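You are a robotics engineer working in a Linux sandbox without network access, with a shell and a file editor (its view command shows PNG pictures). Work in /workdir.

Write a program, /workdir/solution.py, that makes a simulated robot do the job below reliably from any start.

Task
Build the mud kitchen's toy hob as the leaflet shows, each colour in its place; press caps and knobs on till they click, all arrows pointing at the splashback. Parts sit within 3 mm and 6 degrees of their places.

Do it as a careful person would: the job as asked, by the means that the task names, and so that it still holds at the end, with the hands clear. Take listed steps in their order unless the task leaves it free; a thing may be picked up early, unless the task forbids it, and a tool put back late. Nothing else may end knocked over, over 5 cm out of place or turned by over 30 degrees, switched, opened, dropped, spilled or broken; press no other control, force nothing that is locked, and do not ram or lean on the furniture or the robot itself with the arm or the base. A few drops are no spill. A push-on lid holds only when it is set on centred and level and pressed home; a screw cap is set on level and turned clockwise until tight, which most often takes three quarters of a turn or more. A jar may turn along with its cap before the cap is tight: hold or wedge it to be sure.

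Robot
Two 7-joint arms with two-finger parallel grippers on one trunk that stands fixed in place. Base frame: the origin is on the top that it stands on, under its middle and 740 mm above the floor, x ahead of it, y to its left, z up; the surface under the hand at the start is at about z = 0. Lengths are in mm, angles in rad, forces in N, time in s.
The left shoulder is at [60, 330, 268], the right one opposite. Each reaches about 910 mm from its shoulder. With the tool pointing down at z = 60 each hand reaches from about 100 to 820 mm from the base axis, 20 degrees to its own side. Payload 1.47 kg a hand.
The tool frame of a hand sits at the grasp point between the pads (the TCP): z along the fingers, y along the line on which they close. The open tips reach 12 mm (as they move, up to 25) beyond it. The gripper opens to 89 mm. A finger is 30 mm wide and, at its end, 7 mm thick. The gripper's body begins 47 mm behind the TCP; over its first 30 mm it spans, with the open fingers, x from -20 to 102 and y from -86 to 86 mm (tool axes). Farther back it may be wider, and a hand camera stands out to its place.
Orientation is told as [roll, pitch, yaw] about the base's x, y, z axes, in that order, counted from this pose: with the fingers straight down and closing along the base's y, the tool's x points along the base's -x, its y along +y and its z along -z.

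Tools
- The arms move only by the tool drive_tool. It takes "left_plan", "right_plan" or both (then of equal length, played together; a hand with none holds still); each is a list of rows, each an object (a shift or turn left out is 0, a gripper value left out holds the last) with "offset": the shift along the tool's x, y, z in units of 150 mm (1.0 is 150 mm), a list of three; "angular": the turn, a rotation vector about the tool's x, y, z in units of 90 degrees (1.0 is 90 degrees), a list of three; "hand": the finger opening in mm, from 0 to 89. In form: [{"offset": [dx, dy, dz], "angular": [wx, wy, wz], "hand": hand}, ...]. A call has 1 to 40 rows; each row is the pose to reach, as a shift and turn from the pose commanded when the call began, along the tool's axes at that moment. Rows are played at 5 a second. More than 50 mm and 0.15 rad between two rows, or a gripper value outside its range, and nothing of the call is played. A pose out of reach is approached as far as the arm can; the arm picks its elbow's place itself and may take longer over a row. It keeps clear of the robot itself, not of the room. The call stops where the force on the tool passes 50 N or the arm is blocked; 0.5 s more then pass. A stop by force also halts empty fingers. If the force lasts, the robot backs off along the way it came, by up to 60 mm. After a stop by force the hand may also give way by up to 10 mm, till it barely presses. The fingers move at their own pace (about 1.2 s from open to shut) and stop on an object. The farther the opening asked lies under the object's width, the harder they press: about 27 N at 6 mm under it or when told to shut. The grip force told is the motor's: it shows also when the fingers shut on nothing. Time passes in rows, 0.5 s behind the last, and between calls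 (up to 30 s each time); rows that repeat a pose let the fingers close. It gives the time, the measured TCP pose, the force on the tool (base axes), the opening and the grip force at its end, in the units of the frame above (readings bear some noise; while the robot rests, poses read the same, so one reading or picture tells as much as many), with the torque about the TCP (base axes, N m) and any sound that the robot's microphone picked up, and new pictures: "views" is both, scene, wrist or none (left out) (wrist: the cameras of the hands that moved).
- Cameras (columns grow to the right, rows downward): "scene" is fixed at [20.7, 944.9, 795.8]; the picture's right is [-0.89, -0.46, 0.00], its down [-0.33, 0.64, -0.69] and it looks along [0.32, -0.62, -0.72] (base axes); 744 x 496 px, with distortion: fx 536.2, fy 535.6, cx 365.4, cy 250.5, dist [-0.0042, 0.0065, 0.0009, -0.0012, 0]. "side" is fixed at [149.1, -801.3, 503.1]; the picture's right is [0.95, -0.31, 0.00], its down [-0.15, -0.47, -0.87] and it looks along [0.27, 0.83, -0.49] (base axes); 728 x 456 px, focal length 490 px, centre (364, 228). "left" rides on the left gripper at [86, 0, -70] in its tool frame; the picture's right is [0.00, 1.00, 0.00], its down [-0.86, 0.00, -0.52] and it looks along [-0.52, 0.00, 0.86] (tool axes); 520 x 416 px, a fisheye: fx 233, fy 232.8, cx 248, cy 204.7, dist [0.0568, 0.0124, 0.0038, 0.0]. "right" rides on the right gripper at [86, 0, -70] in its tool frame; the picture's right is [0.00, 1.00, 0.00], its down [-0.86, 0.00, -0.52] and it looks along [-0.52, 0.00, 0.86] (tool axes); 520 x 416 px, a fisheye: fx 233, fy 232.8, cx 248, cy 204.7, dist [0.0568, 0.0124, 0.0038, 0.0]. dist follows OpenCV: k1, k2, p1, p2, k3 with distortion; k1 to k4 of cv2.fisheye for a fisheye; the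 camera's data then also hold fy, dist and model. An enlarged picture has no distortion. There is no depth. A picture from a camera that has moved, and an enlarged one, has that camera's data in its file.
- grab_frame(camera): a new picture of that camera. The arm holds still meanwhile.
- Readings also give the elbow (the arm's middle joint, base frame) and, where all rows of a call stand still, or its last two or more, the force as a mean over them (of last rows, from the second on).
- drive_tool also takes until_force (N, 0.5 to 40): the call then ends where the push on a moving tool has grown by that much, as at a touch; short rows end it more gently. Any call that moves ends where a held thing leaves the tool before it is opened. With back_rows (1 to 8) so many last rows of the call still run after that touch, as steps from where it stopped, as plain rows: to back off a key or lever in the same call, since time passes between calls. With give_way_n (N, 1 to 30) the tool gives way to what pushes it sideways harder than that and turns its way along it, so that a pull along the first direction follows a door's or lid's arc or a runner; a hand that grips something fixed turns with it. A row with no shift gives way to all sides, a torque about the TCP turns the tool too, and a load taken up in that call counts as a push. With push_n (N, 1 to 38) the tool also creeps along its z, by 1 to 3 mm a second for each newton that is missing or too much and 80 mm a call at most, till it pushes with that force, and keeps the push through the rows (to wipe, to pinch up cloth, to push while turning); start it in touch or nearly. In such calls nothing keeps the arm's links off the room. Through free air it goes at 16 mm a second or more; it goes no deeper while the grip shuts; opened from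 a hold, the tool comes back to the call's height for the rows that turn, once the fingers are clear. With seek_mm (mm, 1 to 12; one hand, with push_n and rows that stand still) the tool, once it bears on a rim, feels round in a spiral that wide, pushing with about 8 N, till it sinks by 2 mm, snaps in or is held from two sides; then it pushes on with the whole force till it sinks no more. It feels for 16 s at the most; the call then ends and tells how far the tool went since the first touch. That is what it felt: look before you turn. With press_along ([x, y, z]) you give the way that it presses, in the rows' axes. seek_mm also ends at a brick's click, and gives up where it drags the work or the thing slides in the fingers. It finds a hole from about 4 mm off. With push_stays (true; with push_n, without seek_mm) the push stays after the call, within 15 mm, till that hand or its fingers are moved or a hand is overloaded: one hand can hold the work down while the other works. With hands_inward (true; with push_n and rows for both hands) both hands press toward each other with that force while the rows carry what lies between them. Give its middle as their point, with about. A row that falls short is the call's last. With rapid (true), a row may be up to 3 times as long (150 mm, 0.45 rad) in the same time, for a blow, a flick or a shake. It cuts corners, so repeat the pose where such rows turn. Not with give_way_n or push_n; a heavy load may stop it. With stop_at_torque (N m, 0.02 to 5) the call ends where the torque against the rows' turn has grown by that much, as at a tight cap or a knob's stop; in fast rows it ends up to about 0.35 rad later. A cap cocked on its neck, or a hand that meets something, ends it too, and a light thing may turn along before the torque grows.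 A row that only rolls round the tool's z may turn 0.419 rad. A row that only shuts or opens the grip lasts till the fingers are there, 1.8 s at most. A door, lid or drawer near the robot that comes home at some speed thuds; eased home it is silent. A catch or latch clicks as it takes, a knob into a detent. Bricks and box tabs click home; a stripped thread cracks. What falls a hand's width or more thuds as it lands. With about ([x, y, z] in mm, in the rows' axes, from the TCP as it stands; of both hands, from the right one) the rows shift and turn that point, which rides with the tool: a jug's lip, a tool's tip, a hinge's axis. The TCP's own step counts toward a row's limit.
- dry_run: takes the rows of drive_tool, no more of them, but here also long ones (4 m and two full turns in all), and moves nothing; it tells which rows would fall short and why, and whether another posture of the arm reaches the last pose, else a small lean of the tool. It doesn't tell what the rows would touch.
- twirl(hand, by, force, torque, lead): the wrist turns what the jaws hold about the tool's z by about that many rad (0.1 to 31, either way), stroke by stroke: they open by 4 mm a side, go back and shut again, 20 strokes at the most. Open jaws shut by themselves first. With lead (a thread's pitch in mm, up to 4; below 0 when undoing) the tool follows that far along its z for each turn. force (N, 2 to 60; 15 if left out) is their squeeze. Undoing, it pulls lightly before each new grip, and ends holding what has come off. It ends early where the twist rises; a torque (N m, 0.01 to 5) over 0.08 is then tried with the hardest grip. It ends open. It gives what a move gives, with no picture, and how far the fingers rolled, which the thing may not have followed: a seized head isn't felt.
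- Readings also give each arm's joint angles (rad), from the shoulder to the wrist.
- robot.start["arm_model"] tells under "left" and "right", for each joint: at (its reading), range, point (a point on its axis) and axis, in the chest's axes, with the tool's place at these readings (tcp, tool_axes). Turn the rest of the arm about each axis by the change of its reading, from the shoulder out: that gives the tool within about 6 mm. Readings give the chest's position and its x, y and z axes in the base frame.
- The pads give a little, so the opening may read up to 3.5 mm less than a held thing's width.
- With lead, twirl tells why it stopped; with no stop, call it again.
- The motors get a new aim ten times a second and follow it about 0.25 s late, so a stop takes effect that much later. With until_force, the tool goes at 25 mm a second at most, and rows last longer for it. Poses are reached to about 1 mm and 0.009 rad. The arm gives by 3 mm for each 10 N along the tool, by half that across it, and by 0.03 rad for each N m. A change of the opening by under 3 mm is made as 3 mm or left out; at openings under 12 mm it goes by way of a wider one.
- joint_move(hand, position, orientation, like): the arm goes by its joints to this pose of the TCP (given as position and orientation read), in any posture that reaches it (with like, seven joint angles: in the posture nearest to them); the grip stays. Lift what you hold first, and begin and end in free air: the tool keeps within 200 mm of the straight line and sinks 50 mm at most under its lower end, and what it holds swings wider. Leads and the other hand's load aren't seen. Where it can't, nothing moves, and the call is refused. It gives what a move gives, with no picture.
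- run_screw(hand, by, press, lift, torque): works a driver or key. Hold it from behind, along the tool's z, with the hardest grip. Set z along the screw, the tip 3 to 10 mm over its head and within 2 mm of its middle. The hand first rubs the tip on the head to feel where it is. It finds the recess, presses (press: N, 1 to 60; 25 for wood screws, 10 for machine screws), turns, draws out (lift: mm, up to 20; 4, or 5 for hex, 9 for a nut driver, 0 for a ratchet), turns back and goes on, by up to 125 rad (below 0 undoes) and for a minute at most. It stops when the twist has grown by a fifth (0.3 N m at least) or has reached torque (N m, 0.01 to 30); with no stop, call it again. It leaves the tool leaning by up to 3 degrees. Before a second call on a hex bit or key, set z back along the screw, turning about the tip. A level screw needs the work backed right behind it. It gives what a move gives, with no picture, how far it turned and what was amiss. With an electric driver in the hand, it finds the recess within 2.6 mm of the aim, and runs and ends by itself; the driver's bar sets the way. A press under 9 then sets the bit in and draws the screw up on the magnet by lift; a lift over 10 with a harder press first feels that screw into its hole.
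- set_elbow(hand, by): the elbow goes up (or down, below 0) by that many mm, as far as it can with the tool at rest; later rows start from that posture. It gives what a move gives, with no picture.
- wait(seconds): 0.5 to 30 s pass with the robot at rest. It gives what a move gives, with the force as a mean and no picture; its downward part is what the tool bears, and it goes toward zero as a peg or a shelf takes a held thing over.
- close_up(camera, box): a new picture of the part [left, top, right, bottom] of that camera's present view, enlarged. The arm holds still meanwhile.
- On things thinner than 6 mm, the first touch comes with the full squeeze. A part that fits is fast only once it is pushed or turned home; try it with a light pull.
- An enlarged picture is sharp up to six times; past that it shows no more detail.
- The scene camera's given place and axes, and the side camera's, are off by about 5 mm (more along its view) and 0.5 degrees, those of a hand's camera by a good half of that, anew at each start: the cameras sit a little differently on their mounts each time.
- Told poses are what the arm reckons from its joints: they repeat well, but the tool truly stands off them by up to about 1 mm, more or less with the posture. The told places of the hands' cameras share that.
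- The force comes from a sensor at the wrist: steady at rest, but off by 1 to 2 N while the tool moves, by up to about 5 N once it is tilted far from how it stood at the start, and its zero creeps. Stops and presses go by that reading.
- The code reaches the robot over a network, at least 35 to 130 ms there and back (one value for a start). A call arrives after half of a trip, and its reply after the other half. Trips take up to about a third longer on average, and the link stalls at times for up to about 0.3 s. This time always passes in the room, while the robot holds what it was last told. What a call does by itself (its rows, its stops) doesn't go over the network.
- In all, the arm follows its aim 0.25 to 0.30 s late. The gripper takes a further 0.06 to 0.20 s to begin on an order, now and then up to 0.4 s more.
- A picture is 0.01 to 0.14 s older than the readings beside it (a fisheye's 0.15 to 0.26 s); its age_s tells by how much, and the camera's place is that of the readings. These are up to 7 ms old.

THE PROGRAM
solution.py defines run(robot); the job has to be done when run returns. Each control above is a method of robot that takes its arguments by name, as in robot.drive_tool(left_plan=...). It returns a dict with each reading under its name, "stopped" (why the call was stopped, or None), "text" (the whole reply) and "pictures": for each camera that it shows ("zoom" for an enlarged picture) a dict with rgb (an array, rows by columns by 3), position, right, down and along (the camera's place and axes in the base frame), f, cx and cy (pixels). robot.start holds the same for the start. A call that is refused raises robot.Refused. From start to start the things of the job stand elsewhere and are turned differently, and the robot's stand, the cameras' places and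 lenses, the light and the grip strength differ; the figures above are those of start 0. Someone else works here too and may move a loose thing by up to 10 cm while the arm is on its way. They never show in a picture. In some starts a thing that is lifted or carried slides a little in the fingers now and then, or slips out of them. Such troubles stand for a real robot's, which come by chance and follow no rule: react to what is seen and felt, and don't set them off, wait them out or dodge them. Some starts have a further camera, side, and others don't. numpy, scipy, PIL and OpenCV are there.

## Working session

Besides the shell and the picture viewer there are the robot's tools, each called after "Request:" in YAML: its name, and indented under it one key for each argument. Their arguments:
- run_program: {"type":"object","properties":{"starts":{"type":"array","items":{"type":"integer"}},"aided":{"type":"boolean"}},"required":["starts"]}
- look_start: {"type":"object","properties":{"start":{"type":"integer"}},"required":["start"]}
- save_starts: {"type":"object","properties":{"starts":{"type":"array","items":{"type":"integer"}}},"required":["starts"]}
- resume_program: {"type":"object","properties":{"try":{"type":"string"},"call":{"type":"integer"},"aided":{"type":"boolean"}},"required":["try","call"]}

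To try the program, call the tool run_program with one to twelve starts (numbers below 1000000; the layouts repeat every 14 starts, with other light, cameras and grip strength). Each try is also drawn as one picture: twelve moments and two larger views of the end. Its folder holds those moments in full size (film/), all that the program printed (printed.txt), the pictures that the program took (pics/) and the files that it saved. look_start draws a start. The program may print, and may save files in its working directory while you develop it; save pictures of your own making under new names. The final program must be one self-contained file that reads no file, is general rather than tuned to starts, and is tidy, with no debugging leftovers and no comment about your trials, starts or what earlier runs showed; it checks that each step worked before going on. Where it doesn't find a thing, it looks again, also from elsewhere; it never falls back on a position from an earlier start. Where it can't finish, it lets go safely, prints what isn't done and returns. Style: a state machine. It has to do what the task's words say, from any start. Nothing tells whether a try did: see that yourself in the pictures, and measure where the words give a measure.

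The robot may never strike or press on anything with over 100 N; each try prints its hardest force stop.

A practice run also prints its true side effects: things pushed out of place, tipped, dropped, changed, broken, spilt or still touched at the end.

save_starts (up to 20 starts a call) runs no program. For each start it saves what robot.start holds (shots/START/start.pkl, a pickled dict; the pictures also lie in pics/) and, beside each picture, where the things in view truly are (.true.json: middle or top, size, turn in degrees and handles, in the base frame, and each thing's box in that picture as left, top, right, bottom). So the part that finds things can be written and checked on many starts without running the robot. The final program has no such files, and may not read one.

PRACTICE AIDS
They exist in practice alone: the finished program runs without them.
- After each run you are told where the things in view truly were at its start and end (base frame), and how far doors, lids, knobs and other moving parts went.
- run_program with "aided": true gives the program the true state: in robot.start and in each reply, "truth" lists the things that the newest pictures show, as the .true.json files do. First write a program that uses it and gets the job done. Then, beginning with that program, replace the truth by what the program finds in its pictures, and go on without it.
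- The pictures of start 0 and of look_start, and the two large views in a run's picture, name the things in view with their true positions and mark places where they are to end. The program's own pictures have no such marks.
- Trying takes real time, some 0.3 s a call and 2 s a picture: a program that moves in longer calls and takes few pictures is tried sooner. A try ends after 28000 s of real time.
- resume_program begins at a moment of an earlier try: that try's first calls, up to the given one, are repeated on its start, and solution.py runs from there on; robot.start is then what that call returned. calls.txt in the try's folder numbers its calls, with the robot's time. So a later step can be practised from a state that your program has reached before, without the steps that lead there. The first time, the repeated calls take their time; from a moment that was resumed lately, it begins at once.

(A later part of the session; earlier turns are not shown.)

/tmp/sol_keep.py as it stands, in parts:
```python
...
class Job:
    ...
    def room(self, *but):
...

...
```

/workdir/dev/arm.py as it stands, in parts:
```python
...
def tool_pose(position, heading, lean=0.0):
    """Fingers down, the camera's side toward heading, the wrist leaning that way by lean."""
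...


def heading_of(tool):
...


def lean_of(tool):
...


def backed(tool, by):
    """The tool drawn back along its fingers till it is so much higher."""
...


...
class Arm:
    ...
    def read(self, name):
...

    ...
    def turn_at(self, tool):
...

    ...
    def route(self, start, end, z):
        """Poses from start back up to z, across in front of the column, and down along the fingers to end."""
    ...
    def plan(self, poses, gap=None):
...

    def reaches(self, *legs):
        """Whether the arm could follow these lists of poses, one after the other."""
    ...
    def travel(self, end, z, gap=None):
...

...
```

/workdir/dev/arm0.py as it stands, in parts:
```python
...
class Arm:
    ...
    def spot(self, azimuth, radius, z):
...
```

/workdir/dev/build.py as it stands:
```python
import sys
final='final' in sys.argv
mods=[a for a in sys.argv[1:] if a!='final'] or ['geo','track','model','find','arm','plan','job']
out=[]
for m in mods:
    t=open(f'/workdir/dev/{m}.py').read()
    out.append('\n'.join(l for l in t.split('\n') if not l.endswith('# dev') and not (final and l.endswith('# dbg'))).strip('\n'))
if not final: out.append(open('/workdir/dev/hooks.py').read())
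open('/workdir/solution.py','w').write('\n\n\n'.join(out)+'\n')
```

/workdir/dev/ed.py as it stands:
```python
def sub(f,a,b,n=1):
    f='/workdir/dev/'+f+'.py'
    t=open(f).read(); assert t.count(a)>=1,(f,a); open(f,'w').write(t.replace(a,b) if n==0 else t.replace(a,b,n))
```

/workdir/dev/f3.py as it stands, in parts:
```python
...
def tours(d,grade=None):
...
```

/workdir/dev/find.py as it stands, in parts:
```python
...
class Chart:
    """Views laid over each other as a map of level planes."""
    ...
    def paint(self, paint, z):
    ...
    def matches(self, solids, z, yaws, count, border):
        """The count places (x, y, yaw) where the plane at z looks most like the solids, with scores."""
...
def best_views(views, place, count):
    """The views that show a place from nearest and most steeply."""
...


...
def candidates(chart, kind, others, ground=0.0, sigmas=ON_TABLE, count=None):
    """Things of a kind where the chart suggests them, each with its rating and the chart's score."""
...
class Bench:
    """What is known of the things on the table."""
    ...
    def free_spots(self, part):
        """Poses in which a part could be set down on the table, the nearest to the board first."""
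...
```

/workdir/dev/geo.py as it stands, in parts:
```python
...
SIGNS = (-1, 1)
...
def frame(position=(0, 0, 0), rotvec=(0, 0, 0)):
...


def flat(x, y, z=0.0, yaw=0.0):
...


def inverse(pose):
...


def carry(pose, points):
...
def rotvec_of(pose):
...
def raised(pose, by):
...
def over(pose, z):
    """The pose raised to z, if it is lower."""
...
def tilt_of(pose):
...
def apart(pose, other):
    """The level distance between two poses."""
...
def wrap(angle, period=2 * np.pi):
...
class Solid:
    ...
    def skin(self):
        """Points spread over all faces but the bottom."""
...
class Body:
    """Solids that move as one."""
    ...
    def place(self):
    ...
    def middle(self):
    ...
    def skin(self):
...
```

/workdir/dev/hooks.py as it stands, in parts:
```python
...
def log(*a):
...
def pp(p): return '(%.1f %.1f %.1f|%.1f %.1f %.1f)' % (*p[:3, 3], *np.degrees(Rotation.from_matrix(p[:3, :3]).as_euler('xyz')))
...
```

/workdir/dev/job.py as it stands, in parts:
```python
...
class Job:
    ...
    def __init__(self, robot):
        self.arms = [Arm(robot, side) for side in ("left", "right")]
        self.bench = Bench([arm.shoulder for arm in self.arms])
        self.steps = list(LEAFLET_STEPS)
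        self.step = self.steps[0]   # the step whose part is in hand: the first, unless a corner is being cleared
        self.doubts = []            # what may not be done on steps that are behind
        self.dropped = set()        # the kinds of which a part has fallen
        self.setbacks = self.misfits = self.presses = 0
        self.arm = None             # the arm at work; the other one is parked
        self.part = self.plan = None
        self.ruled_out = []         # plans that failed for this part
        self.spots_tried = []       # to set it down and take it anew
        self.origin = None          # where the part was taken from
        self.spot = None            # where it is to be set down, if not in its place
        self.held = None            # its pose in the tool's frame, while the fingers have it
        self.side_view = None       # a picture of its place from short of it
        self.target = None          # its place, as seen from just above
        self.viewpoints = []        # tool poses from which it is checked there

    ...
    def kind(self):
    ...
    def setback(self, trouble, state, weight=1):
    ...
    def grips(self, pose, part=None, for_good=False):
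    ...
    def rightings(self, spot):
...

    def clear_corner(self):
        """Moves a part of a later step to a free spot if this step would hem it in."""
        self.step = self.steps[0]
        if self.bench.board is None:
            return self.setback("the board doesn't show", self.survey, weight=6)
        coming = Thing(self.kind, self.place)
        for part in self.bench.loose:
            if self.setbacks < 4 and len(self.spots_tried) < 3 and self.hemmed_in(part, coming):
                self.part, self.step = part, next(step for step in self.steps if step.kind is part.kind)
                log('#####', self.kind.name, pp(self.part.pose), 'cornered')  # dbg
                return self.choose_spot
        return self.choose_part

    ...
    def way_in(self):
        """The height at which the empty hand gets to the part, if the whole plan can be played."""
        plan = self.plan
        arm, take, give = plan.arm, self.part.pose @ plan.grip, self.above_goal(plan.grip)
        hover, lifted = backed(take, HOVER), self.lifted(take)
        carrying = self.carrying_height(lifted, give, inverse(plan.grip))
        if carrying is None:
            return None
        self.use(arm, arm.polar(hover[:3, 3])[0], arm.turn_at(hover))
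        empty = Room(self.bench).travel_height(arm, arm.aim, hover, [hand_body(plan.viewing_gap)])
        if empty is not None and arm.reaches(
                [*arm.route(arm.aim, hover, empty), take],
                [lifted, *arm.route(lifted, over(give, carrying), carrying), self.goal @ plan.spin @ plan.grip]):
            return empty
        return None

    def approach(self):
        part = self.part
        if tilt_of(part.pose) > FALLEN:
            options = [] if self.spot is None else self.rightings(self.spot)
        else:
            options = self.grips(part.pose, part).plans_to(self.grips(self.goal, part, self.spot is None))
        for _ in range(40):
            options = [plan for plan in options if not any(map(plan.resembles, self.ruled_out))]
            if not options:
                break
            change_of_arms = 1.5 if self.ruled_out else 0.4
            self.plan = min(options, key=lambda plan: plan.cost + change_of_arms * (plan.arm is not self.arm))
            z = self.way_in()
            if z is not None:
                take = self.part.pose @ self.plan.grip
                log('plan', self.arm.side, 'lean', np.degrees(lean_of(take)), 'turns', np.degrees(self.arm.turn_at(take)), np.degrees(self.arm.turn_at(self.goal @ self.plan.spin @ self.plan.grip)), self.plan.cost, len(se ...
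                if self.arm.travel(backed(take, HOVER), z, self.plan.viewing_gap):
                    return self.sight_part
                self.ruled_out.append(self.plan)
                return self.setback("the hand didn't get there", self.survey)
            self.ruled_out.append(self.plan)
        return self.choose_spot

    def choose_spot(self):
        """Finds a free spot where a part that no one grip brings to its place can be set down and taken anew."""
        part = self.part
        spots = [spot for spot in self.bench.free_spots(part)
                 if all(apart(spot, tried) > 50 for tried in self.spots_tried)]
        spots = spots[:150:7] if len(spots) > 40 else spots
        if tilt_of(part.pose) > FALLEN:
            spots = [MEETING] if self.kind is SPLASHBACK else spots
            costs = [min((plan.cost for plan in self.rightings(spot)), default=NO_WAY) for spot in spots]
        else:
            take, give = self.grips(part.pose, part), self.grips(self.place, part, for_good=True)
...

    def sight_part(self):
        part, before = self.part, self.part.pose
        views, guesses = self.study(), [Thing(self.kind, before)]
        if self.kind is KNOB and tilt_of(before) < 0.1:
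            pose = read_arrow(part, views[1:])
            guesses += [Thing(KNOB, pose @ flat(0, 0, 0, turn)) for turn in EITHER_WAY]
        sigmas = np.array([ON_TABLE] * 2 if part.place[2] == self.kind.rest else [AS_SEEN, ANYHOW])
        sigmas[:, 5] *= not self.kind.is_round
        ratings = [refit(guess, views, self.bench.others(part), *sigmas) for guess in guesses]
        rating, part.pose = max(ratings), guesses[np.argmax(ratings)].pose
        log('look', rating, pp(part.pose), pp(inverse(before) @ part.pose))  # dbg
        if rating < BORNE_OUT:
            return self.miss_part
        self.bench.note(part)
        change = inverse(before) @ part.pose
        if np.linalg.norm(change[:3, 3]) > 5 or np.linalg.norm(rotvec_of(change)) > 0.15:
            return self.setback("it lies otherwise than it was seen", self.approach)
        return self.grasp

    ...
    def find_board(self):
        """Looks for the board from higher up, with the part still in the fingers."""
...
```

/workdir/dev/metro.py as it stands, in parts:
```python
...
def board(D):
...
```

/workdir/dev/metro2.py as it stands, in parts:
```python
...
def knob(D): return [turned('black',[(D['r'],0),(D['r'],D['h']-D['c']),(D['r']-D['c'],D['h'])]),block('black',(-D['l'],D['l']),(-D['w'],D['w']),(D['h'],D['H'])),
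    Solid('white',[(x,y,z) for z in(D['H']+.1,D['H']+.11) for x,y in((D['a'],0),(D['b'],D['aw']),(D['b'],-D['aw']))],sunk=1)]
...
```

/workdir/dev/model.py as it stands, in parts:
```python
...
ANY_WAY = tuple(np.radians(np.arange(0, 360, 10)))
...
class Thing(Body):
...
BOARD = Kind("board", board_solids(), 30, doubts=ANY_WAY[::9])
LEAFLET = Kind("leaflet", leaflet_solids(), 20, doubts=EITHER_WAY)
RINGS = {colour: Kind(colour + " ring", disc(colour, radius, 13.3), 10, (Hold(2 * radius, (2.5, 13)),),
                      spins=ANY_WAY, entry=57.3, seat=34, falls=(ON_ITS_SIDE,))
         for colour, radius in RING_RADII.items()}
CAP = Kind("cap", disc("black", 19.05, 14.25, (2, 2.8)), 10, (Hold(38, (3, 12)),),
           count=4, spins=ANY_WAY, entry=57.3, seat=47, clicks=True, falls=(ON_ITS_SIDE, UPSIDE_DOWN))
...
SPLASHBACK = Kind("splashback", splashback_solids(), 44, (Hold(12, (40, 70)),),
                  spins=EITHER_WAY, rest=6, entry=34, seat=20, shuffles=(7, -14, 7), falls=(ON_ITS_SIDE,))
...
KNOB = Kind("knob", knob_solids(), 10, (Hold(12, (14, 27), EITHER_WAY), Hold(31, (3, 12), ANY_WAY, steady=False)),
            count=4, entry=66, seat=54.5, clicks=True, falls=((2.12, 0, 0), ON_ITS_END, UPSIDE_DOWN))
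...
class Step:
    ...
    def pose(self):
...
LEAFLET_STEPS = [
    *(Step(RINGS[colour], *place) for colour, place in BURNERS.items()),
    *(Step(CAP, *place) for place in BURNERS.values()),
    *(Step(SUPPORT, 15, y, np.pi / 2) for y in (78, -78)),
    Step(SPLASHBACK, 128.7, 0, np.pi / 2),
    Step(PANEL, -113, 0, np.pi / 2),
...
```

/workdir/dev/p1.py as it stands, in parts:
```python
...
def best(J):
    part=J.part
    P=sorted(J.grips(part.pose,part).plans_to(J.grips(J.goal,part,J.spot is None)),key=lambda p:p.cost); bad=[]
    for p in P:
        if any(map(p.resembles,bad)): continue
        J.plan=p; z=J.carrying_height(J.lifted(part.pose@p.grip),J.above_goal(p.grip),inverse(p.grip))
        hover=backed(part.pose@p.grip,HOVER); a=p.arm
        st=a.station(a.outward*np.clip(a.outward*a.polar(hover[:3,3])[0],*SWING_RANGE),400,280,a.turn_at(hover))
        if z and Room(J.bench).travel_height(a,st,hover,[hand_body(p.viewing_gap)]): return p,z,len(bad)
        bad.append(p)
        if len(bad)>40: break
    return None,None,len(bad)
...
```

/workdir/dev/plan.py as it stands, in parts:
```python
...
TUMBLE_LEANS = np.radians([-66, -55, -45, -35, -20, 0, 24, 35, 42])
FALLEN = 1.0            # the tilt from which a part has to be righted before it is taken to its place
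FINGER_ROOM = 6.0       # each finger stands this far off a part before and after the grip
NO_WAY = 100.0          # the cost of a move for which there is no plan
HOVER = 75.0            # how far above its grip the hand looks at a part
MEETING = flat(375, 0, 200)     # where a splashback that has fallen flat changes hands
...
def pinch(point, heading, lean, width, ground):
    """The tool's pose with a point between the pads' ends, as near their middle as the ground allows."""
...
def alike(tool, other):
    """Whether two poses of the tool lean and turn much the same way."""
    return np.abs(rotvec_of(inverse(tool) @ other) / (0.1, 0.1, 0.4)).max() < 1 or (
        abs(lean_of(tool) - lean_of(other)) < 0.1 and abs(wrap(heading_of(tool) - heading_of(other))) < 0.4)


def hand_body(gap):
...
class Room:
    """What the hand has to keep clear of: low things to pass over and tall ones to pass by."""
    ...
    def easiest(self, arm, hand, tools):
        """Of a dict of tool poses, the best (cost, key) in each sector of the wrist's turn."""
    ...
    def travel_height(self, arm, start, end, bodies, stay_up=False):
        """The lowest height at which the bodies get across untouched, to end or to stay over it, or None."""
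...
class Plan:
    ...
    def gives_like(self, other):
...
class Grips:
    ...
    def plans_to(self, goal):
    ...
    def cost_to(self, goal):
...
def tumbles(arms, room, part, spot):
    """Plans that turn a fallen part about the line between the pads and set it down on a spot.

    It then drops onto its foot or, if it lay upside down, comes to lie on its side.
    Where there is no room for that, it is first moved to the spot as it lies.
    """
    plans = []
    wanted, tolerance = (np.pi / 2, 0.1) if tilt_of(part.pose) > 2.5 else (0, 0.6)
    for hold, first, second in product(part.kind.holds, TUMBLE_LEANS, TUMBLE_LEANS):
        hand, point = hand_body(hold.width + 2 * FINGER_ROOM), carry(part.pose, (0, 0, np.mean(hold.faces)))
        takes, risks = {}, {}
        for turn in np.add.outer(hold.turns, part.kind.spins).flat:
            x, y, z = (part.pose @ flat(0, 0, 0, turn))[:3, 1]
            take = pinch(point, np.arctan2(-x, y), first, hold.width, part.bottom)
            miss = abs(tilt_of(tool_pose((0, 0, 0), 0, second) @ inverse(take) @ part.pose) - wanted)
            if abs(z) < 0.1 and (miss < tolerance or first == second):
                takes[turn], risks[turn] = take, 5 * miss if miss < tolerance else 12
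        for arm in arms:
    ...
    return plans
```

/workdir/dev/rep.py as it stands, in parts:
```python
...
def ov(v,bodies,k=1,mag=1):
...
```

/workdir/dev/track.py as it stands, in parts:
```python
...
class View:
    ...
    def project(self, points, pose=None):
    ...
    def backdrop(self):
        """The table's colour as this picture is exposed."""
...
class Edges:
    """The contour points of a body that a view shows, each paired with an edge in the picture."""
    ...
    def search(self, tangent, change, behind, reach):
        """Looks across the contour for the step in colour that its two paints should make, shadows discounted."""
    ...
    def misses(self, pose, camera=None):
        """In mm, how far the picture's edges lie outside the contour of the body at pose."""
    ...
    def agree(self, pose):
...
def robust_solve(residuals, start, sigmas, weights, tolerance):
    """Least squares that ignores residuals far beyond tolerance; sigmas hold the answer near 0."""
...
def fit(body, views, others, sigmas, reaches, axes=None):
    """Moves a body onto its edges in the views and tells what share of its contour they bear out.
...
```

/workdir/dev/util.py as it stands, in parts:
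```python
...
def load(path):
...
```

```bash
cd /workdir/dev && python3 - <<'E'
from ed import sub
sub('plan','''    return np.abs(rotvec_of(inverse(tool) @ other) / (0.1, 0.1, 0.4)).max() < 1 or (
        abs(lean_of(tool) - lean_of(other)) < 0.1 and abs(wrap(heading_of(tool) - heading_of(other))) < 0.4)
''','''    turn = tool[:3, :3].T @ other[:3, :3]
    return abs(turn[0, 2] - turn[2, 0]) < 2 * np.sin(0.1) and np.trace(turn) > 1 + 2 * np.cos(0.4)
''')
t=open('plan.py').read(); i=t.index('    plans = []\n    wanted, tolerance')
t=t[:i]+'''    kind, plans = part.kind, []
    wanted, tolerance = (np.pi / 2, 0.1) if tilt_of(part.pose) > 2.5 else (0, 0.6)
    pinches = [(hold.width, np.mean(hold.faces),
                [flat(0, 0, 0, turn)[:3, 1] for turn in np.add.outer(hold.turns, kind.spins).flat])
               for hold in kind.holds] + [(kind.height, kind.height / 2, [(0, 0, way) for way in SIGNS])]
    for (width, height, axes), first, second in product(pinches, TUMBLE_LEANS, TUMBLE_LEANS):
        hand, takes, risks = hand_body(width + 2 * FINGER_ROOM), {}, {}
        for key, (x, y, z) in enumerate(axes @ part.pose[:3, :3].T):
            take = pinch(carry(part.pose, (0, 0, height)), np.arctan2(-x, y), first, width, part.bottom)
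            miss = abs(tilt_of(tool_pose((0, 0, 0), 0, second) @ inverse(take) @ part.pose) - wanted)
            if abs(z) < 0.1 and (miss < tolerance or first == second):
                takes[key], risks[key] = take, 5 * miss if miss < tolerance else 12
        for arm in arms:
            for cost, key in room.easiest(arm, hand, takes):
                grip, tool = inverse(part.pose) @ takes[key], tool_pose(spot[:3, 3], 0, second)
                bottom = min(Body(hand.solids, tool).bottom - 2, Body(part.solids, tool @ inverse(grip)).bottom)
                gives = {heading: raised(tool_pose(spot[:3, 3], heading, second), -bottom) for heading in ANY_WAY[::3]}
                plans += [Plan(arm, width, grip, inverse(spot) @ gives[heading] @ inverse(grip),
                               cost + more + risks[key]) for more, heading in room.easiest(arm, hand, gives)]
    return plans
'''
open('plan.py','w').write(t)
t=open('job.py').read()
i=t.index('        empty = Room(self.bench).travel_height(arm, arm.aim, hover'); j=t.index('    def sight_part(self):')
t=t[:i]+'''        empty = Room(self.bench).travel_height(arm, arm.aim, hover, [hand_body(plan.viewing_gap)])
        if empty is not None:
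            there = [*arm.route(arm.aim, hover, empty), take]
            onward = [lifted, *arm.route(lifted, over(give, carrying), carrying), self.goal @ plan.spin @ plan.grip]
            if arm.reaches(there, onward):
                return empty
            if arm.reaches(there):
                return None
        self.ruled_out.append(plan)
        return None

    def approach(self):
        """Goes to the part by the easiest plan that can be played."""
        part = self.part
        if tilt_of(part.pose) > FALLEN:
            options = [] if self.spot is None else self.rightings(self.spot)
        else:
            options = self.grips(part.pose, part).plans_to(self.grips(self.goal, part, self.spot is None))
        for attempt in range(50):
            options = [plan for plan in options if not any(map(plan.takes_like, self.ruled_out))]
            if not options:
                break
            change_of_arms = 1.5 if attempt else 0.4
            self.plan = min(options, key=lambda plan: plan.cost + change_of_arms * (plan.arm is not self.arm))
            options = [plan for plan in options if not plan.gives_like(self.plan)]
            z = self.way_in()
            if z is not None:
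                take = part.pose @ self.plan.grip
                log('plan', self.arm.side, 'lean', np.degrees(lean_of(take)), 'turns', np.degrees(self.arm.turn_at(take)), np.degrees(self.arm.turn_at(self.goal @ self.plan.spin @ self.plan.grip)), self.plan.cost, attempt)  # dbg
                if self.arm.travel(backed(take, HOVER), z, self.plan.viewing_gap):
                    return self.sight_part
                return self.setback("the hand didn't get there", self.survey)
        return self.choose_spot

    def choose_spot(self):
        """Finds a free spot where a part that no one grip brings to its place can be set down and taken anew."""
        part = self.part
        spots = [spot for spot in self.bench.free_spots(part)
                 if all(apart(spot, tried) > part.extent + 50 for tried in self.spots_tried)]
        spots = spots[:150:7] if len(spots) > 40 else spots
        if tilt_of(part.pose) > FALLEN:
            spots = [MEETING] if self.kind is SPLASHBACK else spots
            costs = [min((plan.cost for plan in self.rightings(spot)), default=NO_WAY) for spot in spots]
        else:
            take, give = self.grips(part.pose, part), self.grips(self.place, part, for_good=True)
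            costs = [take.cost_to(between) + between.cost_to(give)
                     for between in (self.grips(spot, part) for spot in spots)]
        if min(costs, default=NO_WAY) >= NO_WAY or len(self.spots_tried) >= 4:
            self.spots_tried = []
            return self.make_room
        self.spot = spots[np.argmin(costs)]
        self.spots_tried.append(self.spot)
        log('spot', min(costs), pp(self.spot))  # dbg
        return self.approach

    def make_room(self):
        """Moves the loose part aside that stands most in the way of one that can't be taken."""
        outline = cKDTree(self.part.skin[:, :2])
        gaps = {other: outline.query(other.skin[:, :2])[0].min() - other.kind.height / 2
                for other in self.bench.loose if other is not self.part}
        if self.step is not self.steps[0] or min(gaps.values(), default=np.inf) > 35:
            return self.setback("no way to bring it to its place", self.survey, weight=4)
        self.spots_tried = [self.part.pose]
        return self.setback("another part is in the way", self.set_aside(min(gaps, key=gaps.get)), weight=2)

'''+t[j:]
open('job.py','w').write(t)
sub('job','''                self.part, self.step = part, next(step for step in self.steps if step.kind is part.kind)
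                log('#####', self.kind.name, pp(self.part.pose), 'cornered')  # dbg
                return self.choose_spot
''','''                return self.set_aside(part)
''')
sub('job','''    def clear_corner(self):''','''    def set_aside(self, part):
        """Turns to a part that is in the way, and gives the state that moves it."""
        self.part, self.ruled_out = part, []
        self.step = next(step for step in self.steps if step.kind is part.kind)
        log('#####', self.kind.name, pp(self.part.pose), 'aside')  # dbg
        return self.choose_spot

    def clear_corner(self):''')
sub('job','''# plans that failed for this part''','''# plans whose grip failed on this part''')
sub('job','''unless a corner is being cleared''','''unless a part is being set aside''')
E
sed -i 's/p.resembles/p.gives_like/' p1.py; cd ..; python3 dev/build.py; grep -n "^== survey" runs/039_start2008/log.txt | head -3; grep -B3 -m1 "not where it was seen" runs/039_start2008/log.txt | cut -c1-50; grep -n -B2 "knob: it slipped\|!!!! it slipped" runs/039_start2007/log.txt | grep "#" | cut -c1-60; (cd dev; OMP_NUM_THREADS=1 timeout 500 python3 f3.py 039_ 031_)
```

```text
6:== survey
157:== survey
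215:== survey
== sight_part
look 0.0 (520.2 -480.8 0.0|0.0 0.0 12.5) (0.0 0.0 
== miss_part
!!!! not where it was seen
444-   #327 t462/440 drive l n6  [412.1, 580.6, 77.9] F [0.2
1090-   #793 t1277/1303 drive l n27  [66.8, -116.6, 146.6] F
002 20  [] min 0.66
003 20  [] min 0.74
004 19  ['green ring'] min 0.55
005 19  ['splashback'] min 0.65
006 20  [] min 0.60
007 20  [] min 0.71
008 20  [] min 0.63
304 20  [] min 0.78
413 20  [] min 0.62
425 20  [] min 0.68
429 20  [] min 0.60
rt6 20  [] min 0.56
```

```bash
cd /workdir && for s in 2004 2005; do awk '/^== clear_corner/{exit} /^(green ring|splashback|find board)/' runs/039_start$s/log.txt | cut -c1-100; done; cd dev; cat > f5.py <<'E'
from f3 import *
import track
for n,kind in (('039_start2004',RINGS['green']),('039_start2005',SPLASHBACK)):
    V=tours('/workdir/runs/'+n)
    B=Bench([np.array([60,330,268.]),np.array([60,-330,268.])]); B.find_board(V); y=B.board.place[1]
    chart=Chart(V,(-110,y-620),(800,y+620),2)
    for sh in (0.6,0.75,0.85):
        track.SHADOW=sh
        print(n,sh,[(round(float(r),2),round(float(s),2),t.place.round().tolist()) for r,s,t in candidates(chart,kind,[B.board,B.trunk])])
E
python3 f5.py
```

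```text
find board [0.26, 0.28, 0.3, 0.58] (389.6 -37.0 0.0|0.0 0.0 1.0)
green ring (458.2 -262.2 0.0|0.0 0.0 2.6) 0.73
splashback (486.2 -513.1 6.0|0.0 0.0 168.2) 0.56
find board [0.28, 0.29, 0.34, 0.73] (405.2 151.7 0.0|0.0 0.0 0.1)
green ring (437.4 -87.3 0.0|0.0 0.0 -12.1) 0.69
splashback (328.0 -316.3 6.0|0.0 0.0 4.8) 0.58
039_start2004 0.6 [(0.67, 0.65, [459.0, -263.0, 0.0]), (0.3, 0.63, [263.0, -408.0, 0.0])]
039_start2004 0.75 [(0.64, 0.65, [459.0, -262.0, 0.0]), (0.3, 0.63, [263.0, -410.0, 0.0])]
039_start2004 0.85 [(0.41, 0.65, [458.0, -262.0, 0.0]), (0.32, 0.63, [263.0, -410.0, 0.0])]
039_start2005 0.6 [(0.38, 0.52, [328.0, -316.0, 6.0]), (0.37, 0.37, [391.0, -311.0, 6.0]), (0.4, 0.37, [255.0, -321.0, 6.0])]
039_start2005 0.75 [(0.36, 0.52, [328.0, -316.0, 6.0]), (0.36, 0.37, [390.0, -311.0, 6.0]), (0.4, 0.37, [255.0, -321.0, 6.0])]
039_start2005 0.85 [(0.38, 0.52, [328.0, -316.0, 6.0]), (0.35, 0.37, [390.0, -312.0, 6.0]), (0.37, 0.37, [259.0, -321.0, 6.0])]
```

```bash
cd /workdir/dev; cat > f5.py <<'E'
from f3 import *
import track
rows=[]
for n,kind in (('039_start2004',RINGS['green']),('039_start2005',SPLASHBACK)):
    V=tours('/workdir/runs/'+n); T=[]
    th=[Thing(kind,p) for k,p in pickle.load(open(f'/workdir/runs/{n}/found20.pkl','rb')) if k==kind.name][0]
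    for v in best_views(V,th.place,3):
        e=Edges(v,th,[],2); print(n,len(e.local),round(e.agree(th.pose).mean(),2),np.median(e.strength).round(2),np.median(e.offset).round(2),np.median(e.pixel_size).round(2), v.backdrop.round())
        k=10 if th.extent<50 else 2; im=ov(v,[(th,[])],k=k); c=(v.project(th.middle[None])[0]*k).astype(int)
        im=cv2.copyMakeBorder(im,170,170,170,170,0); T.append(im[c[1]:c[1]+340,c[0]:c[0]+340])
    rows.append(np.hstack(T))
cv2.imwrite('/tmp/a.png',np.vstack(rows)[...,::-1])
E
python3 f5.py
```

```text
039_start2004 34 1.0 0.35 0.24 1.5 [134. 125. 120.]
039_start2004 32 0.41 0.37 0.16 1.61 [135. 126. 120.]
039_start2004 25 0.6 0.48 -0.64 2.0 [117. 107. 106.]
039_start2005 130 0.65 0.37 0.02 1.54 [132. 136. 142.]
039_start2005 105 0.42 0.24 0.1 1.58 [117. 121. 127.]
039_start2005 110 0.0 0.03 -1.34 2.01 [118. 113. 116.]
```

View /tmp/a.png

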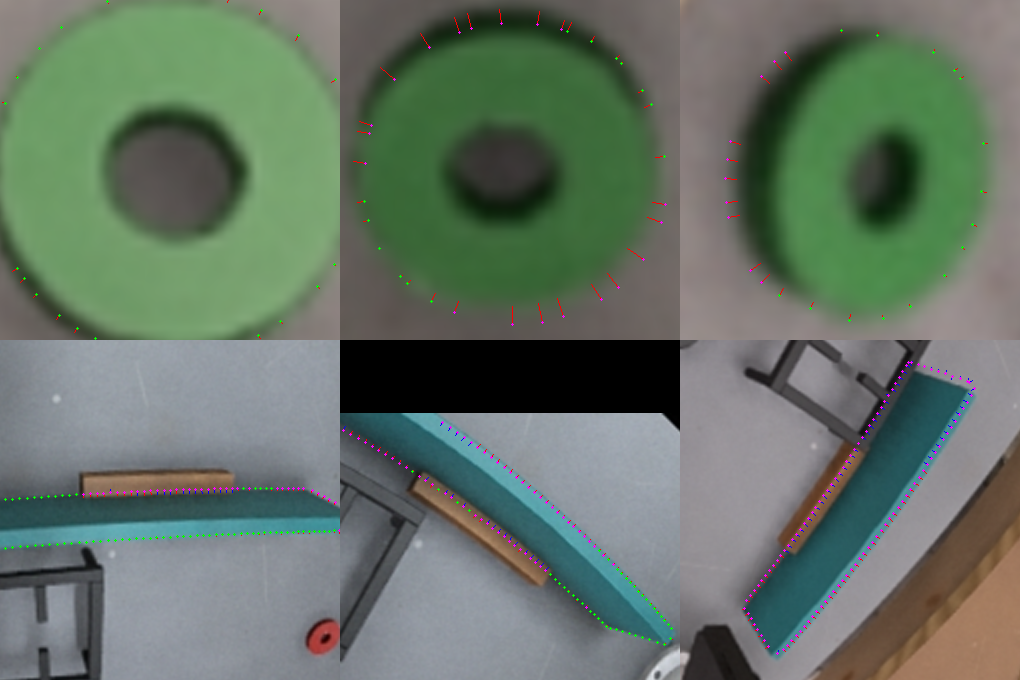

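```bash
cd /workdir/dev; cat > f6.py <<'E'
from f3 import *
for n in sys.argv[1:]:
    d=glob.glob('/workdir/runs/'+n+'*')[0]; V=tours(d)
    TH=[Thing(KINDS[k],p) for k,p in pickle.load(open(d+'/found20.pkl','rb'))]
    print(n,[l.strip()[:48] for l in open(d+'/log.txt') if l.startswith('mount')])
    for i,v in enumerate(V):
        ch=np.zeros(6); P=v.pose; sig=np.array([8,8,0,0,0,0.05]); ax=flat(*v.eye)
        for reach in (12,6,3,2):
            v.pose=ax@frame(ch[:3],ch[3:])@inverse(ax)@P
            E=[(Edges(v,t,[o for o in TH if o is not t],reach),t) for t in TH if t.kind is not LEAFLET]
            E=[(e,t) for e,t in E if len(e.local)]
            if not E: break
            ch=robust_solve(lambda by:np.concatenate([e.misses(t.pose,ax@frame(by[:3],by[3:])@inverse(ax)@P) for e,t in E]),ch,sig,np.concatenate([e.weights for e,t in E]),max(reach/2,.6))
        if E: print('  ',i,'%5.1f %5.1f %5.2f'%(ch[0],ch[1],np.degrees(ch[5])),sum(len(e.local) for e,t in E),end=';')
    print()
E
python3 f6.py 039_start2004 039_start2005 039_start2002; sed -n 1,22p ../runs/039_start2005/log.txt | cut -c1-75; cat ../runs/039_start2005/pics/0*_right.json | grep -o '"age_s": [0-9.]*' | head -3
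```

```text
039_start2004 ['mount right (-2.6 0.3 2.9|-0.0 -0.3 0.0) (392.0 ', 'mount left (0.1 0.2 -6.0|0.2 -0.3 -0.1) (391.8 -']
   0   2.1   0.9 -0.18 150;   1   0.3  -0.4  0.01 300;   2   1.5  -0.9 -0.29 470;   3  -1.3  -0.4  0.12 859;   4  -0.8   2.1 -0.04 828;   5  -1.5   1.2  0.04 780;   6   2.4   1.3  0.21 204;   7   2.7   1.5  0.25 485;   8  -1.7  -0.7  0.03 698;   9  -0.6   1.0  0.10 985;   10  -0.7  -0.2  0.05 959;   11  -1.0   0.6 -0.06 709;
039_start2005 ['mount right (2.3 3.7 3.1|0.1 0.0 0.3) (404.6 152', 'mount left (-1.4 0.1 -1.2|-0.0 -0.1 0.1) (403.7 ']
   0   2.0   2.4 -0.39 282;   1   3.9   0.1 -0.35 634;   2  -0.5   0.3  0.21 925;   3   0.3  -0.2 -0.02 993;   4  -0.2  -0.6  0.05 911;   5   1.1   2.2  0.44 765;   6   0.8   1.1  0.15 181;   7  -1.2  -0.1  0.17 268;   8   0.2   1.8  0.19 317;   9  -0.7  -2.1  0.05 690;   10   0.1   0.1  0.27 1074;   11  -0.3  -0.6  0.16 711;
039_start2002 ['mount right (1.9 0.8 -6.6|-0.2 0.0 -0.0) (398.0 ', 'mount left (0.2 1.9 -2.8|0.5 -0.0 0.1) (399.0 14']
   0   0.0   0.7  0.05 257;   1   0.5   0.6 -0.00 596;   2   0.4  -0.9  0.11 911;   3  -0.7   0.0  0.12 892;   4  -0.1  -0.7 -0.10 903;   5  -0.9  -0.1 -0.13 817;   6  -0.6   2.2 -0.09 224;   7   0.4   0.9  0.11 299;   8  -1.6  -1.5  0.03 340;   9   0.4   0.2  0.09 651;   10   0.4   0.1  0.03 990;   11   1.9  -1.3 -0.12 887;
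== start
   #1 t1/0 drive l n2  [369.0, 131.2, 346.1] F [0.0, 0.2, 0.1] g 88.8 0.0 J
   #2 t6/3 joint l n0  [-9.2, 723.3, 280.2] F [0.1, -0.1, -0.4] g 88.8 0.1 
   #3 t7/3 drive r n2  [432.7, -165.3, 299.8] F [0.0, -0.1, -0.1] g 88.8 0.
   #4 t12/6 joint r n0  [-9.7, -723.8, 280.3] F [0.1, -0.1, -0.1] g 88.8 0.
== survey
   #5 t13/7 joint l n0  [-8.8, 723.3, 280.3] F [0.1, 0.1, -0.4] g 88.8 0.0 
   #6 t14/7 joint l n0  [-8.8, 723.3, 280.4] F [0.0, 0.1, -0.1] g 88.8 0.0 
   #8 t16/9 joint l n0  [208.8, 701.8, 279.7] F [0.1, 0.3, -0.1] g 88.8 0.1
   #10 t18/10 joint l n0  [387.9, 559.3, 279.5] F [0.2, 0.9, -0.4] g 88.8 0
   #12 t19/12 joint l n0  [459.6, 329.8, 279.3] F [0.0, 0.3, -0.2] g 88.8 0
   #14 t22/14 joint l n0  [400.1, 119.2, 279.8] F [-0.1, 0.2, -0.5] g 88.8 
   #16 t23/15 joint l n0  [248.0, -23.1, 279.8] F [0.6, 0.3, 0.4] g 88.8 0.
   #18 t26/18 joint l n0  [438.9, 459.6, 279.9] F [0.1, 0.2, -0.1] g 88.8 0
   #19 t29/19 joint l n0  [-10.1, 723.2, 280.3] F [-0.1, 0.7, -0.2] g 88.8 
   #20 t30/19 joint r n0  [-9.4, -723.9, 280.3] F [0.1, -0.2, -0.1] g 88.8 
   #21 t30/20 joint r n0  [-9.4, -723.9, 280.2] F [0.1, -0.1, 0.0] g 88.8 0
   #23 t32/21 joint r n0  [210.9, -700.3, 280.0] F [-0.1, -0.2, 0.2] g 88.8
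   #25 t34/23 joint r n0  [386.9, -560.7, 280.4] F [-0.1, 0.0, -0.1] g 88.8
   #27 t36/24 joint r n0  [459.4, -330.2, 280.0] F [0.1, 0.0, 0.0] g 88.8 0
   #29 t38/26 joint r n0  [399.7, -119.3, 279.6] F [-0.1, -0.1, 0.0] g 88.8
   #31 t39/27 joint r n0  [248.1, 22.4, 279.7] F [-0.2, 0.0, 0.0] g 88.8 0.
"age_s": 0.207
"age_s": 0.197
"age_s": 0.21
```

```bash
cd /workdir/dev; python3 - <<'E'
from ed import sub
sub('track','''        self.view = view
        eye = carry''','''        self.view, self.reach = view, reach
        eye = carry''')
sub('track','''np.abs(self.misses(pose)) < 0.3 + 1.5 * self.noise)''','''np.abs(self.misses(pose)) < self.reach - 0.5 + 1.5 * self.noise)''')
sub('track','''self.search(tangent, change[clear], colours[1][clear], reach)''','''self.search(tangent, change[clear], colours[1][clear])''')
sub('track','''def search(self, tangent, change, behind, reach):''','''def search(self, tangent, change, behind):''')
sub('track','''np.maximum(reach / self.pixel_size, 2.0)''','''np.maximum(self.reach / self.pixel_size, 2.0)''')
E
cat > f7.py <<'E'
from f3 import *
import multiprocessing as mp
def one(d):
    V=tours(d); TH=[Thing(KINDS[k],p) for k,p in pickle.load(open(d+'/found20.pkl','rb'))]
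    B=Bench([np.array([60,330,268.]),np.array([60,-330,268.])])
    rb=sorted(r for r,*_ in candidates(Chart(V,(50,-700),(800,700),4),BOARD,[]))
    B.board=TH[0]; y=B.board.place[1]; chart=Chart(V,(-110,y-620),(800,y+620),2)
    true,false,wrong=[],[],[]
    for kind in dict.fromkeys(s.kind for s in LEAFLET_STEPS):
        C=candidates(chart,kind,[B.board,B.trunk])
        for t in TH:
            if t.kind is kind: true.append((max([r for r,s,c in C if apart(c.pose,t.pose)<8],default=0),kind.name))
        for r,s,c in C:
            if not any(t.kind is kind and apart(c.pose,t.pose)<(60 if c.extent>50 else 22) for t in TH):
                (wrong if any(apart(c.pose,t.pose)<22 for t in TH) else false).append((r,kind.name))
    f=lambda x:'%.2f %-13s'%x
    return ' '.join([d[-4:],'board %.2f %.2f'%(rb[-1],rb[-2]),'true',f(min(true)),'false',f(max(false,default=(0,''))),'other',f(max(wrong,default=(0,'')))])
if __name__=='__main__':
    for l in mp.Pool(2).map(one,[d for n in sys.argv[1:] for d in sorted(glob.glob(f'/workdir/runs/{n}*')) if os.path.exists(d+'/found20.pkl')]): print(l)
E
OMP_NUM_THREADS=1 timeout 570 python3 f7.py 039_ 031_ 028_start28 027_
```

```text
2002 board 0.95 0.46 true 0.85 cap           false 0.61 knob panel    other 0.74 cap          
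2003 board 0.99 0.47 true 0.86 green ring    false 0.69 knob panel    other 0.53 cap          
2004 board 0.99 0.44 true 0.00 red ring      false 0.95 red ring      other 0.58 cap          
2005 board 0.99 0.44 true 0.56 splashback    false 0.71 knob panel    other 0.49 knob         
2006 board 0.99 0.45 true 0.83 splashback    false 0.71 knob panel    other 0.70 cap          
2007 board 0.98 0.46 true 0.81 splashback    false 0.69 knob panel    other 0.53 cap          
2008 board 0.99 0.48 true 0.00 knob          false 0.95 red ring      other 0.60 cap          
t304 board 0.99 0.46 true 0.87 splashback    false 0.70 knob panel    other 0.64 cap          
t413 board 0.99 0.44 true 0.82 red ring      false 0.71 knob panel    other 0.58 cap          
t425 board 0.92 0.47 true 0.73 red ring      false 0.71 knob panel    other 0.59 cap          
t429 board 0.91 0.42 true 0.76 yellow ring   false 0.55 knob panel    other 0.55 cap          
art6 board 0.99 0.49 true 0.91 red collar    false 0.64 knob panel    other 0.58 cap          
t284 board 0.99 0.43 true 0.84 splashback    false 0.70 knob panel    other 0.55 cap          
t287 board 0.98 0.47 true 0.86 yellow ring   false 0.72 knob panel    other 0.54 cap          
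t300 board 0.83 0.48 true 0.84 knob          false 0.64 knob panel    other 0.57 cap          
t302 board 0.99 0.44 true 0.88 splashback    false 0.75 knob panel    other 0.57 cap          
t308 board 0.78 0.40 true 0.75 cap           false 0.66 knob panel    other 0.57 cap          
t311 board 0.99 0.43 true 0.80 splashback    false 0.73 knob panel    other 0.54 cap          
```

```bash
cd /workdir/dev; python3 - <<'E'
from ed import sub
sub('track','''< self.reach - 0.5 + 1.5 * self.noise)''','''< 0.5 * self.reach + 1.5 * self.noise)''')
t=open('f7.py').read()
t=t.replace("""    true,false,wrong=[],[],[]""","""    true,false,wrong=[],[],[]; M=[]""")
t=t.replace("""        for r,s,c in C:
""","""        T=[max([r+.3*s for r,s,c in C if apart(c.pose,t.pose)<8],default=0) for t in TH if t.kind is kind]
        F=[(r+.3*s,round(float(r),2),round(float(s),2),(inverse(TH[1].pose)@c.pose)[:2,3].round().tolist()) for r,s,c in C if not any(t.kind is kind and apart(c.pose,t.pose)<22 for t in TH)]
        if F and min(T): M.append((round(float(min(T)-max(F)[0]),2),kind.name,*max(F)[1:]))
        for r,s,c in C:
""")
t=t.replace("""'other',f(max(wrong,default=(0,'')))""","""str(min(M))""")
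open('f7.py','w').write(t)
E
OMP_NUM_THREADS=1 timeout 570 python3 f7.py 039_ 031_ 027_; grep -E "^knob \(|^== (survey|clear)" ../runs/039_start2008/log.txt | head -12
```

```text
2002 board 0.87 0.40 true 0.76 cap           false 0.60 knob panel    (0.19, 'cap', 0.65, 0.33, [-569.0, -154.0])
2003 board 0.99 0.47 true 0.82 blue ring     false 0.69 knob panel    (0.26, 'splashback', 0.68, 0.55, [-270.0, -569.0])
2004 board 0.99 0.44 true 0.00 red ring      false 0.95 red ring      (0.1, 'cap', 0.54, 0.65, [-589.0, 128.0])
2005 board 0.98 0.43 true 0.47 splashback    false 0.70 knob panel    (0.04, 'splashback', 0.48, 0.37, [-437.0, -516.0])
2006 board 0.96 0.43 true 0.76 splashback    false 0.70 knob panel    (0.16, 'cap', 0.62, 0.66, [-403.0, -272.0])
2007 board 0.96 0.46 true 0.78 splashback    false 0.67 knob panel    (0.24, 'splashback', 0.59, 0.41, [-216.0, -518.0])
2008 board 0.97 0.47 true 0.00 knob          false 0.95 red ring      (0.18, 'splashback', 0.83, 0.55, [-257.0, -385.0])
t304 board 0.97 0.46 true 0.85 splashback    false 0.70 knob panel    (0.22, 'splashback', 0.67, 0.42, [-265.0, -337.0])
t413 board 0.99 0.44 true 0.74 red ring      false 0.71 knob panel    (0.33, 'cap', 0.53, 0.55, [-326.0, 202.0])
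t425 board 0.88 0.43 true 0.70 red ring      false 0.70 knob panel    (0.26, 'splashback', 0.69, 0.44, [-219.0, -516.0])
t429 board 0.85 0.40 true 0.67 knob panel    false 0.48 pan support   (0.25, 'splashback', 0.66, 0.29, [-210.0, -481.0])
art6 board 0.99 0.48 true 0.89 red collar    false 0.57 knob panel    (0.23, 'splashback', 0.77, 0.52, [-283.0, -385.0])
t300 board 0.78 0.47 true 0.80 knob          false 0.64 knob panel    (0.19, 'splashback', 0.81, 0.54, [-263.0, -385.0])
t302 board 0.98 0.43 true 0.86 splashback    false 0.75 knob panel    (0.3, 'splashback', 0.62, 0.45, [-124.0, -390.0])
t308 board 0.73 0.36 true 0.73 cap           false 0.66 knob panel    (0.2, 'cap', 0.53, 0.56, [-489.0, -158.0])
t311 board 0.99 0.43 true 0.77 splashback    false 0.72 knob panel    (0.23, 'splashback', 0.58, 0.42, [-433.0, -518.0])
== survey
knob (332.1 -554.7 0.0|0.0 0.0 -40.9) 0.89
knob (134.8 -587.9 0.0|0.0 0.0 -123.4) 0.9
knob (183.9 -7.8 0.0|0.0 0.0 89.8) 0.88
knob (135.3 -587.8 0.0|0.0 0.0 -122.1) 0.91
knob (332.5 -553.9 0.0|0.0 0.0 -40.1) 0.91
knob (183.0 -8.2 0.0|0.0 0.0 87.0) 0.75
knob (135.3 -587.8 0.0|0.0 0.0 -122.1) 0.91
knob (332.3 -554.4 0.0|0.0 0.0 -42.2) 0.83
knob (183.0 -8.2 0.0|0.0 0.0 87.0) 0.75
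== clear_corner
== survey
```

```bash
cd /workdir; grep -E "^knob \(" runs/039_start2008/log.txt | awk '{print $2,$3,$NF}' | tr '\n' ';'; echo; grep -E "^knob \(" runs/031_start6/log.txt | head -4; cd dev; cat > f8.py <<'E'
from f3 import *
d='/workdir/runs/039_start2008'; V=tours(d); TH=[Thing(KINDS[k],p) for k,p in pickle.load(open(d+'/found20.pkl','rb'))]
B=Bench([np.array([60,330,268.]),np.array([60,-330,268.])]); B.board=TH[0]; y=B.board.place[1]; chart=Chart(V,(-110,y-620),(800,y+620),2)
for kind in (KNOB,CAP): print([(round(float(r),2),round(float(s),2),t.place[:2].round().tolist()) for r,s,t in candidates(chart,kind,[B.board,B.trunk])])
cv2.imwrite('/tmp/a.png',(chart.paint('black',10)[::-1,::-1]*255).clip(0,255))
E
python3 f8.py
```

```text
(332.1 -554.7 0.89;(134.8 -587.9 0.9;(183.9 -7.8 0.88;(135.3 -587.8 0.91;(332.5 -553.9 0.91;(183.0 -8.2 0.75;(135.3 -587.8 0.91;(332.3 -554.4 0.83;(183.0 -8.2 0.75;(331.7 -554.9 0.89;(134.9 -587.5 0.85;(100.4 -39.8 0.86;(183.9 -7.6 0.82;(183.6 -7.8 0.81;(333.4 -553.5 0.7;(134.8 -588.3 0.71;(183.6 -7.7 0.83;(332.2 -554.0 0.84;(135.2 -588.0 0.76;(183.6 -7.7 0.83;(332.1 -554.2 0.83;(135.2 -588.0 0.76;(183.9 -8.0 0.92;(99.0 -40.7 0.85;(331.9 -555.1 0.7;(135.7 -587.7 0.66;
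knob (133.9 -586.6 0.0|0.0 0.0 -125.3) 0.91
knob (330.4 -554.3 0.0|0.0 0.0 -41.1) 0.87
knob (182.0 -7.2 0.0|0.0 0.0 90.6) 0.84
knob (97.0 -39.4 0.0|0.0 0.0 -52.7) 0.81
[(0.92, 0.68, [332.0, -554.0]), (0.93, 0.64, [184.0, -8.0]), (0.93, 0.58, [135.0, -588.0]), (0.39, 0.52, [106.0, -34.0]), (0.41, 0.5, [247.0, -23.0]), (0.43, 0.45, [371.0, -35.0]), (0.23, 0.43, [543.0, 106.0]), (0.28, 0.42, [147.0, -409.0]), (0.31, 0.4, [575.0, -552.0]), (0.39, 0.37, [389.0, -548.0]), (0.21, 0.37, [655.0, -241.0]), (0.29, 0.36, [566.0, -645.0])]
[(0.94, 0.75, [245.0, -26.0]), (0.94, 0.65, [369.0, -39.0]), (0.45, 0.63, [136.0, -584.0]), (0.39, 0.6, [181.0, -11.0]), (0.34, 0.57, [329.0, -557.0]), (0.92, 0.56, [151.0, -409.0]), (0.93, 0.49, [340.0, -472.0]), (0.4, 0.45, [570.0, -555.0]), (0.26, 0.44, [645.0, -240.0]), (0.45, 0.43, [98.0, -37.0]), (0.38, 0.37, [565.0, -641.0]), (0.39, 0.37, [540.0, 102.0])][ WARN:0@1.823] global loadsave.cpp:1063 imwrite_ Unsupported depth image for selected encoder is fallbacked to CV_8U.
```

View /tmp/a.png

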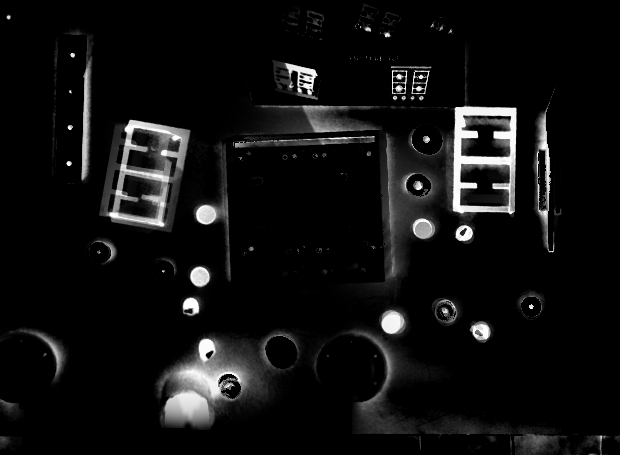

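```bash
cd /workdir/dev; cat > f9.py <<'E'
from f3 import *
import multiprocessing as mp, find
def ra(knob,views,lim):
    arrow = knob.solids[-1]
    chart = Chart(views, knob.place[:2] - 16-lim, knob.place[:2] + 16+lim, 0.5)
    (_, x, y, yaw), = chart.matches([arrow], knob.place[2] + arrow.middle[2], np.arange(0, 2 * np.pi, 0.1), 1, border=3.0)
    pose = flat(x, y, knob.place[2], yaw)
    return pose if apart(pose, knob.pose) < lim else knob.pose
def variant(lim,twice):
    def size_up(thing, views, others, sigmas):
        views = best_views(views, thing.place, 3)
        for _ in range(twice):
            thing.pose = ra(thing, views, lim); r=fit(thing, views, others, sigmas, (6, 4, 3, 2))
            if r>0.7: break
        return r
    return size_up
def one(d):
    V=tours(d); TH=[Thing(KINDS[k],p) for k,p in pickle.load(open(d+'/found20.pkl','rb'))]
    B=Bench([np.array([60,330,268.]),np.array([60,-330,268.])]); B.board=TH[0]; y=B.board.place[1]; chart=Chart(V,(-110,y-620),(800,y+620),2); out=[d[-4:]]
    for lim,tw in ((8,1),(13,1),(8,2)):
        find.size_up=variant(lim,tw); C=candidates(chart,KNOB,[B.board,B.trunk])
        T=[max([r for r,s,c in C if apart(c.pose,t.pose)<8],default=0) for t in TH if t.kind is KNOB]
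        F=[r for r,s,c in C if not any(t.kind is KNOB and apart(c.pose,t.pose)<22 for t in TH)]
        out.append('%d %.2f/%.2f'%(len(T),min(T),max(F,default=0)))
    return '  '.join(out)
if __name__=='__main__':
    L=mp.Pool(2).map(one,[d for n in sys.argv[1:] for d in sorted(glob.glob(f'/workdir/runs/{n}*')) if os.path.exists(d+'/found20.pkl')])
    print('\n'.join(L))
E
OMP_NUM_THREADS=1 timeout 570 python3 f9.py 039_ 031_ 027_ 028_start28 028_start30[567]
```

```text
2002  4 0.84/0.43  4 0.84/0.43  4 0.84/0.39
2003  4 0.92/0.39  4 0.92/0.39  4 0.92/0.44
2004  4 0.79/0.30  4 0.79/0.30  4 0.79/0.35
2005  4 0.82/0.46  4 0.82/0.46  4 0.82/0.47
2006  4 0.85/0.43  4 0.85/0.43  4 0.85/0.45
2007  4 0.87/0.42  4 0.87/0.42  4 0.87/0.41
2008  4 0.00/0.43  4 0.90/0.43  4 0.00/0.45
t304  4 0.92/0.50  4 0.92/0.50  4 0.92/0.51
t413  4 0.85/0.44  4 0.85/0.44  4 0.85/0.46
t425  4 0.79/0.44  4 0.79/0.44  4 0.79/0.43
t429  4 0.83/0.47  4 0.83/0.47  4 0.83/0.49
art6  4 0.91/0.42  4 0.91/0.42  4 0.91/0.42
t300  4 0.80/0.55  4 0.80/0.55  4 0.80/0.50
t302  4 0.92/0.43  4 0.92/0.43  4 0.92/0.50
t308  4 0.89/0.44  4 0.89/0.44  4 0.89/0.44
t311  4 0.93/0.46  4 0.93/0.46  4 0.93/0.48
t284  4 0.82/0.46  4 0.82/0.46  4 0.82/0.48
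t287  4 0.88/0.49  4 0.88/0.49  4 0.88/0.49
t305  4 0.84/0.56  4 0.84/0.56  4 0.84/0.52
t306  4 0.89/0.49  4 0.89/0.49  4 0.89/0.52
t307  4 0.88/0.43  4 0.88/0.43  4 0.88/0.47
```

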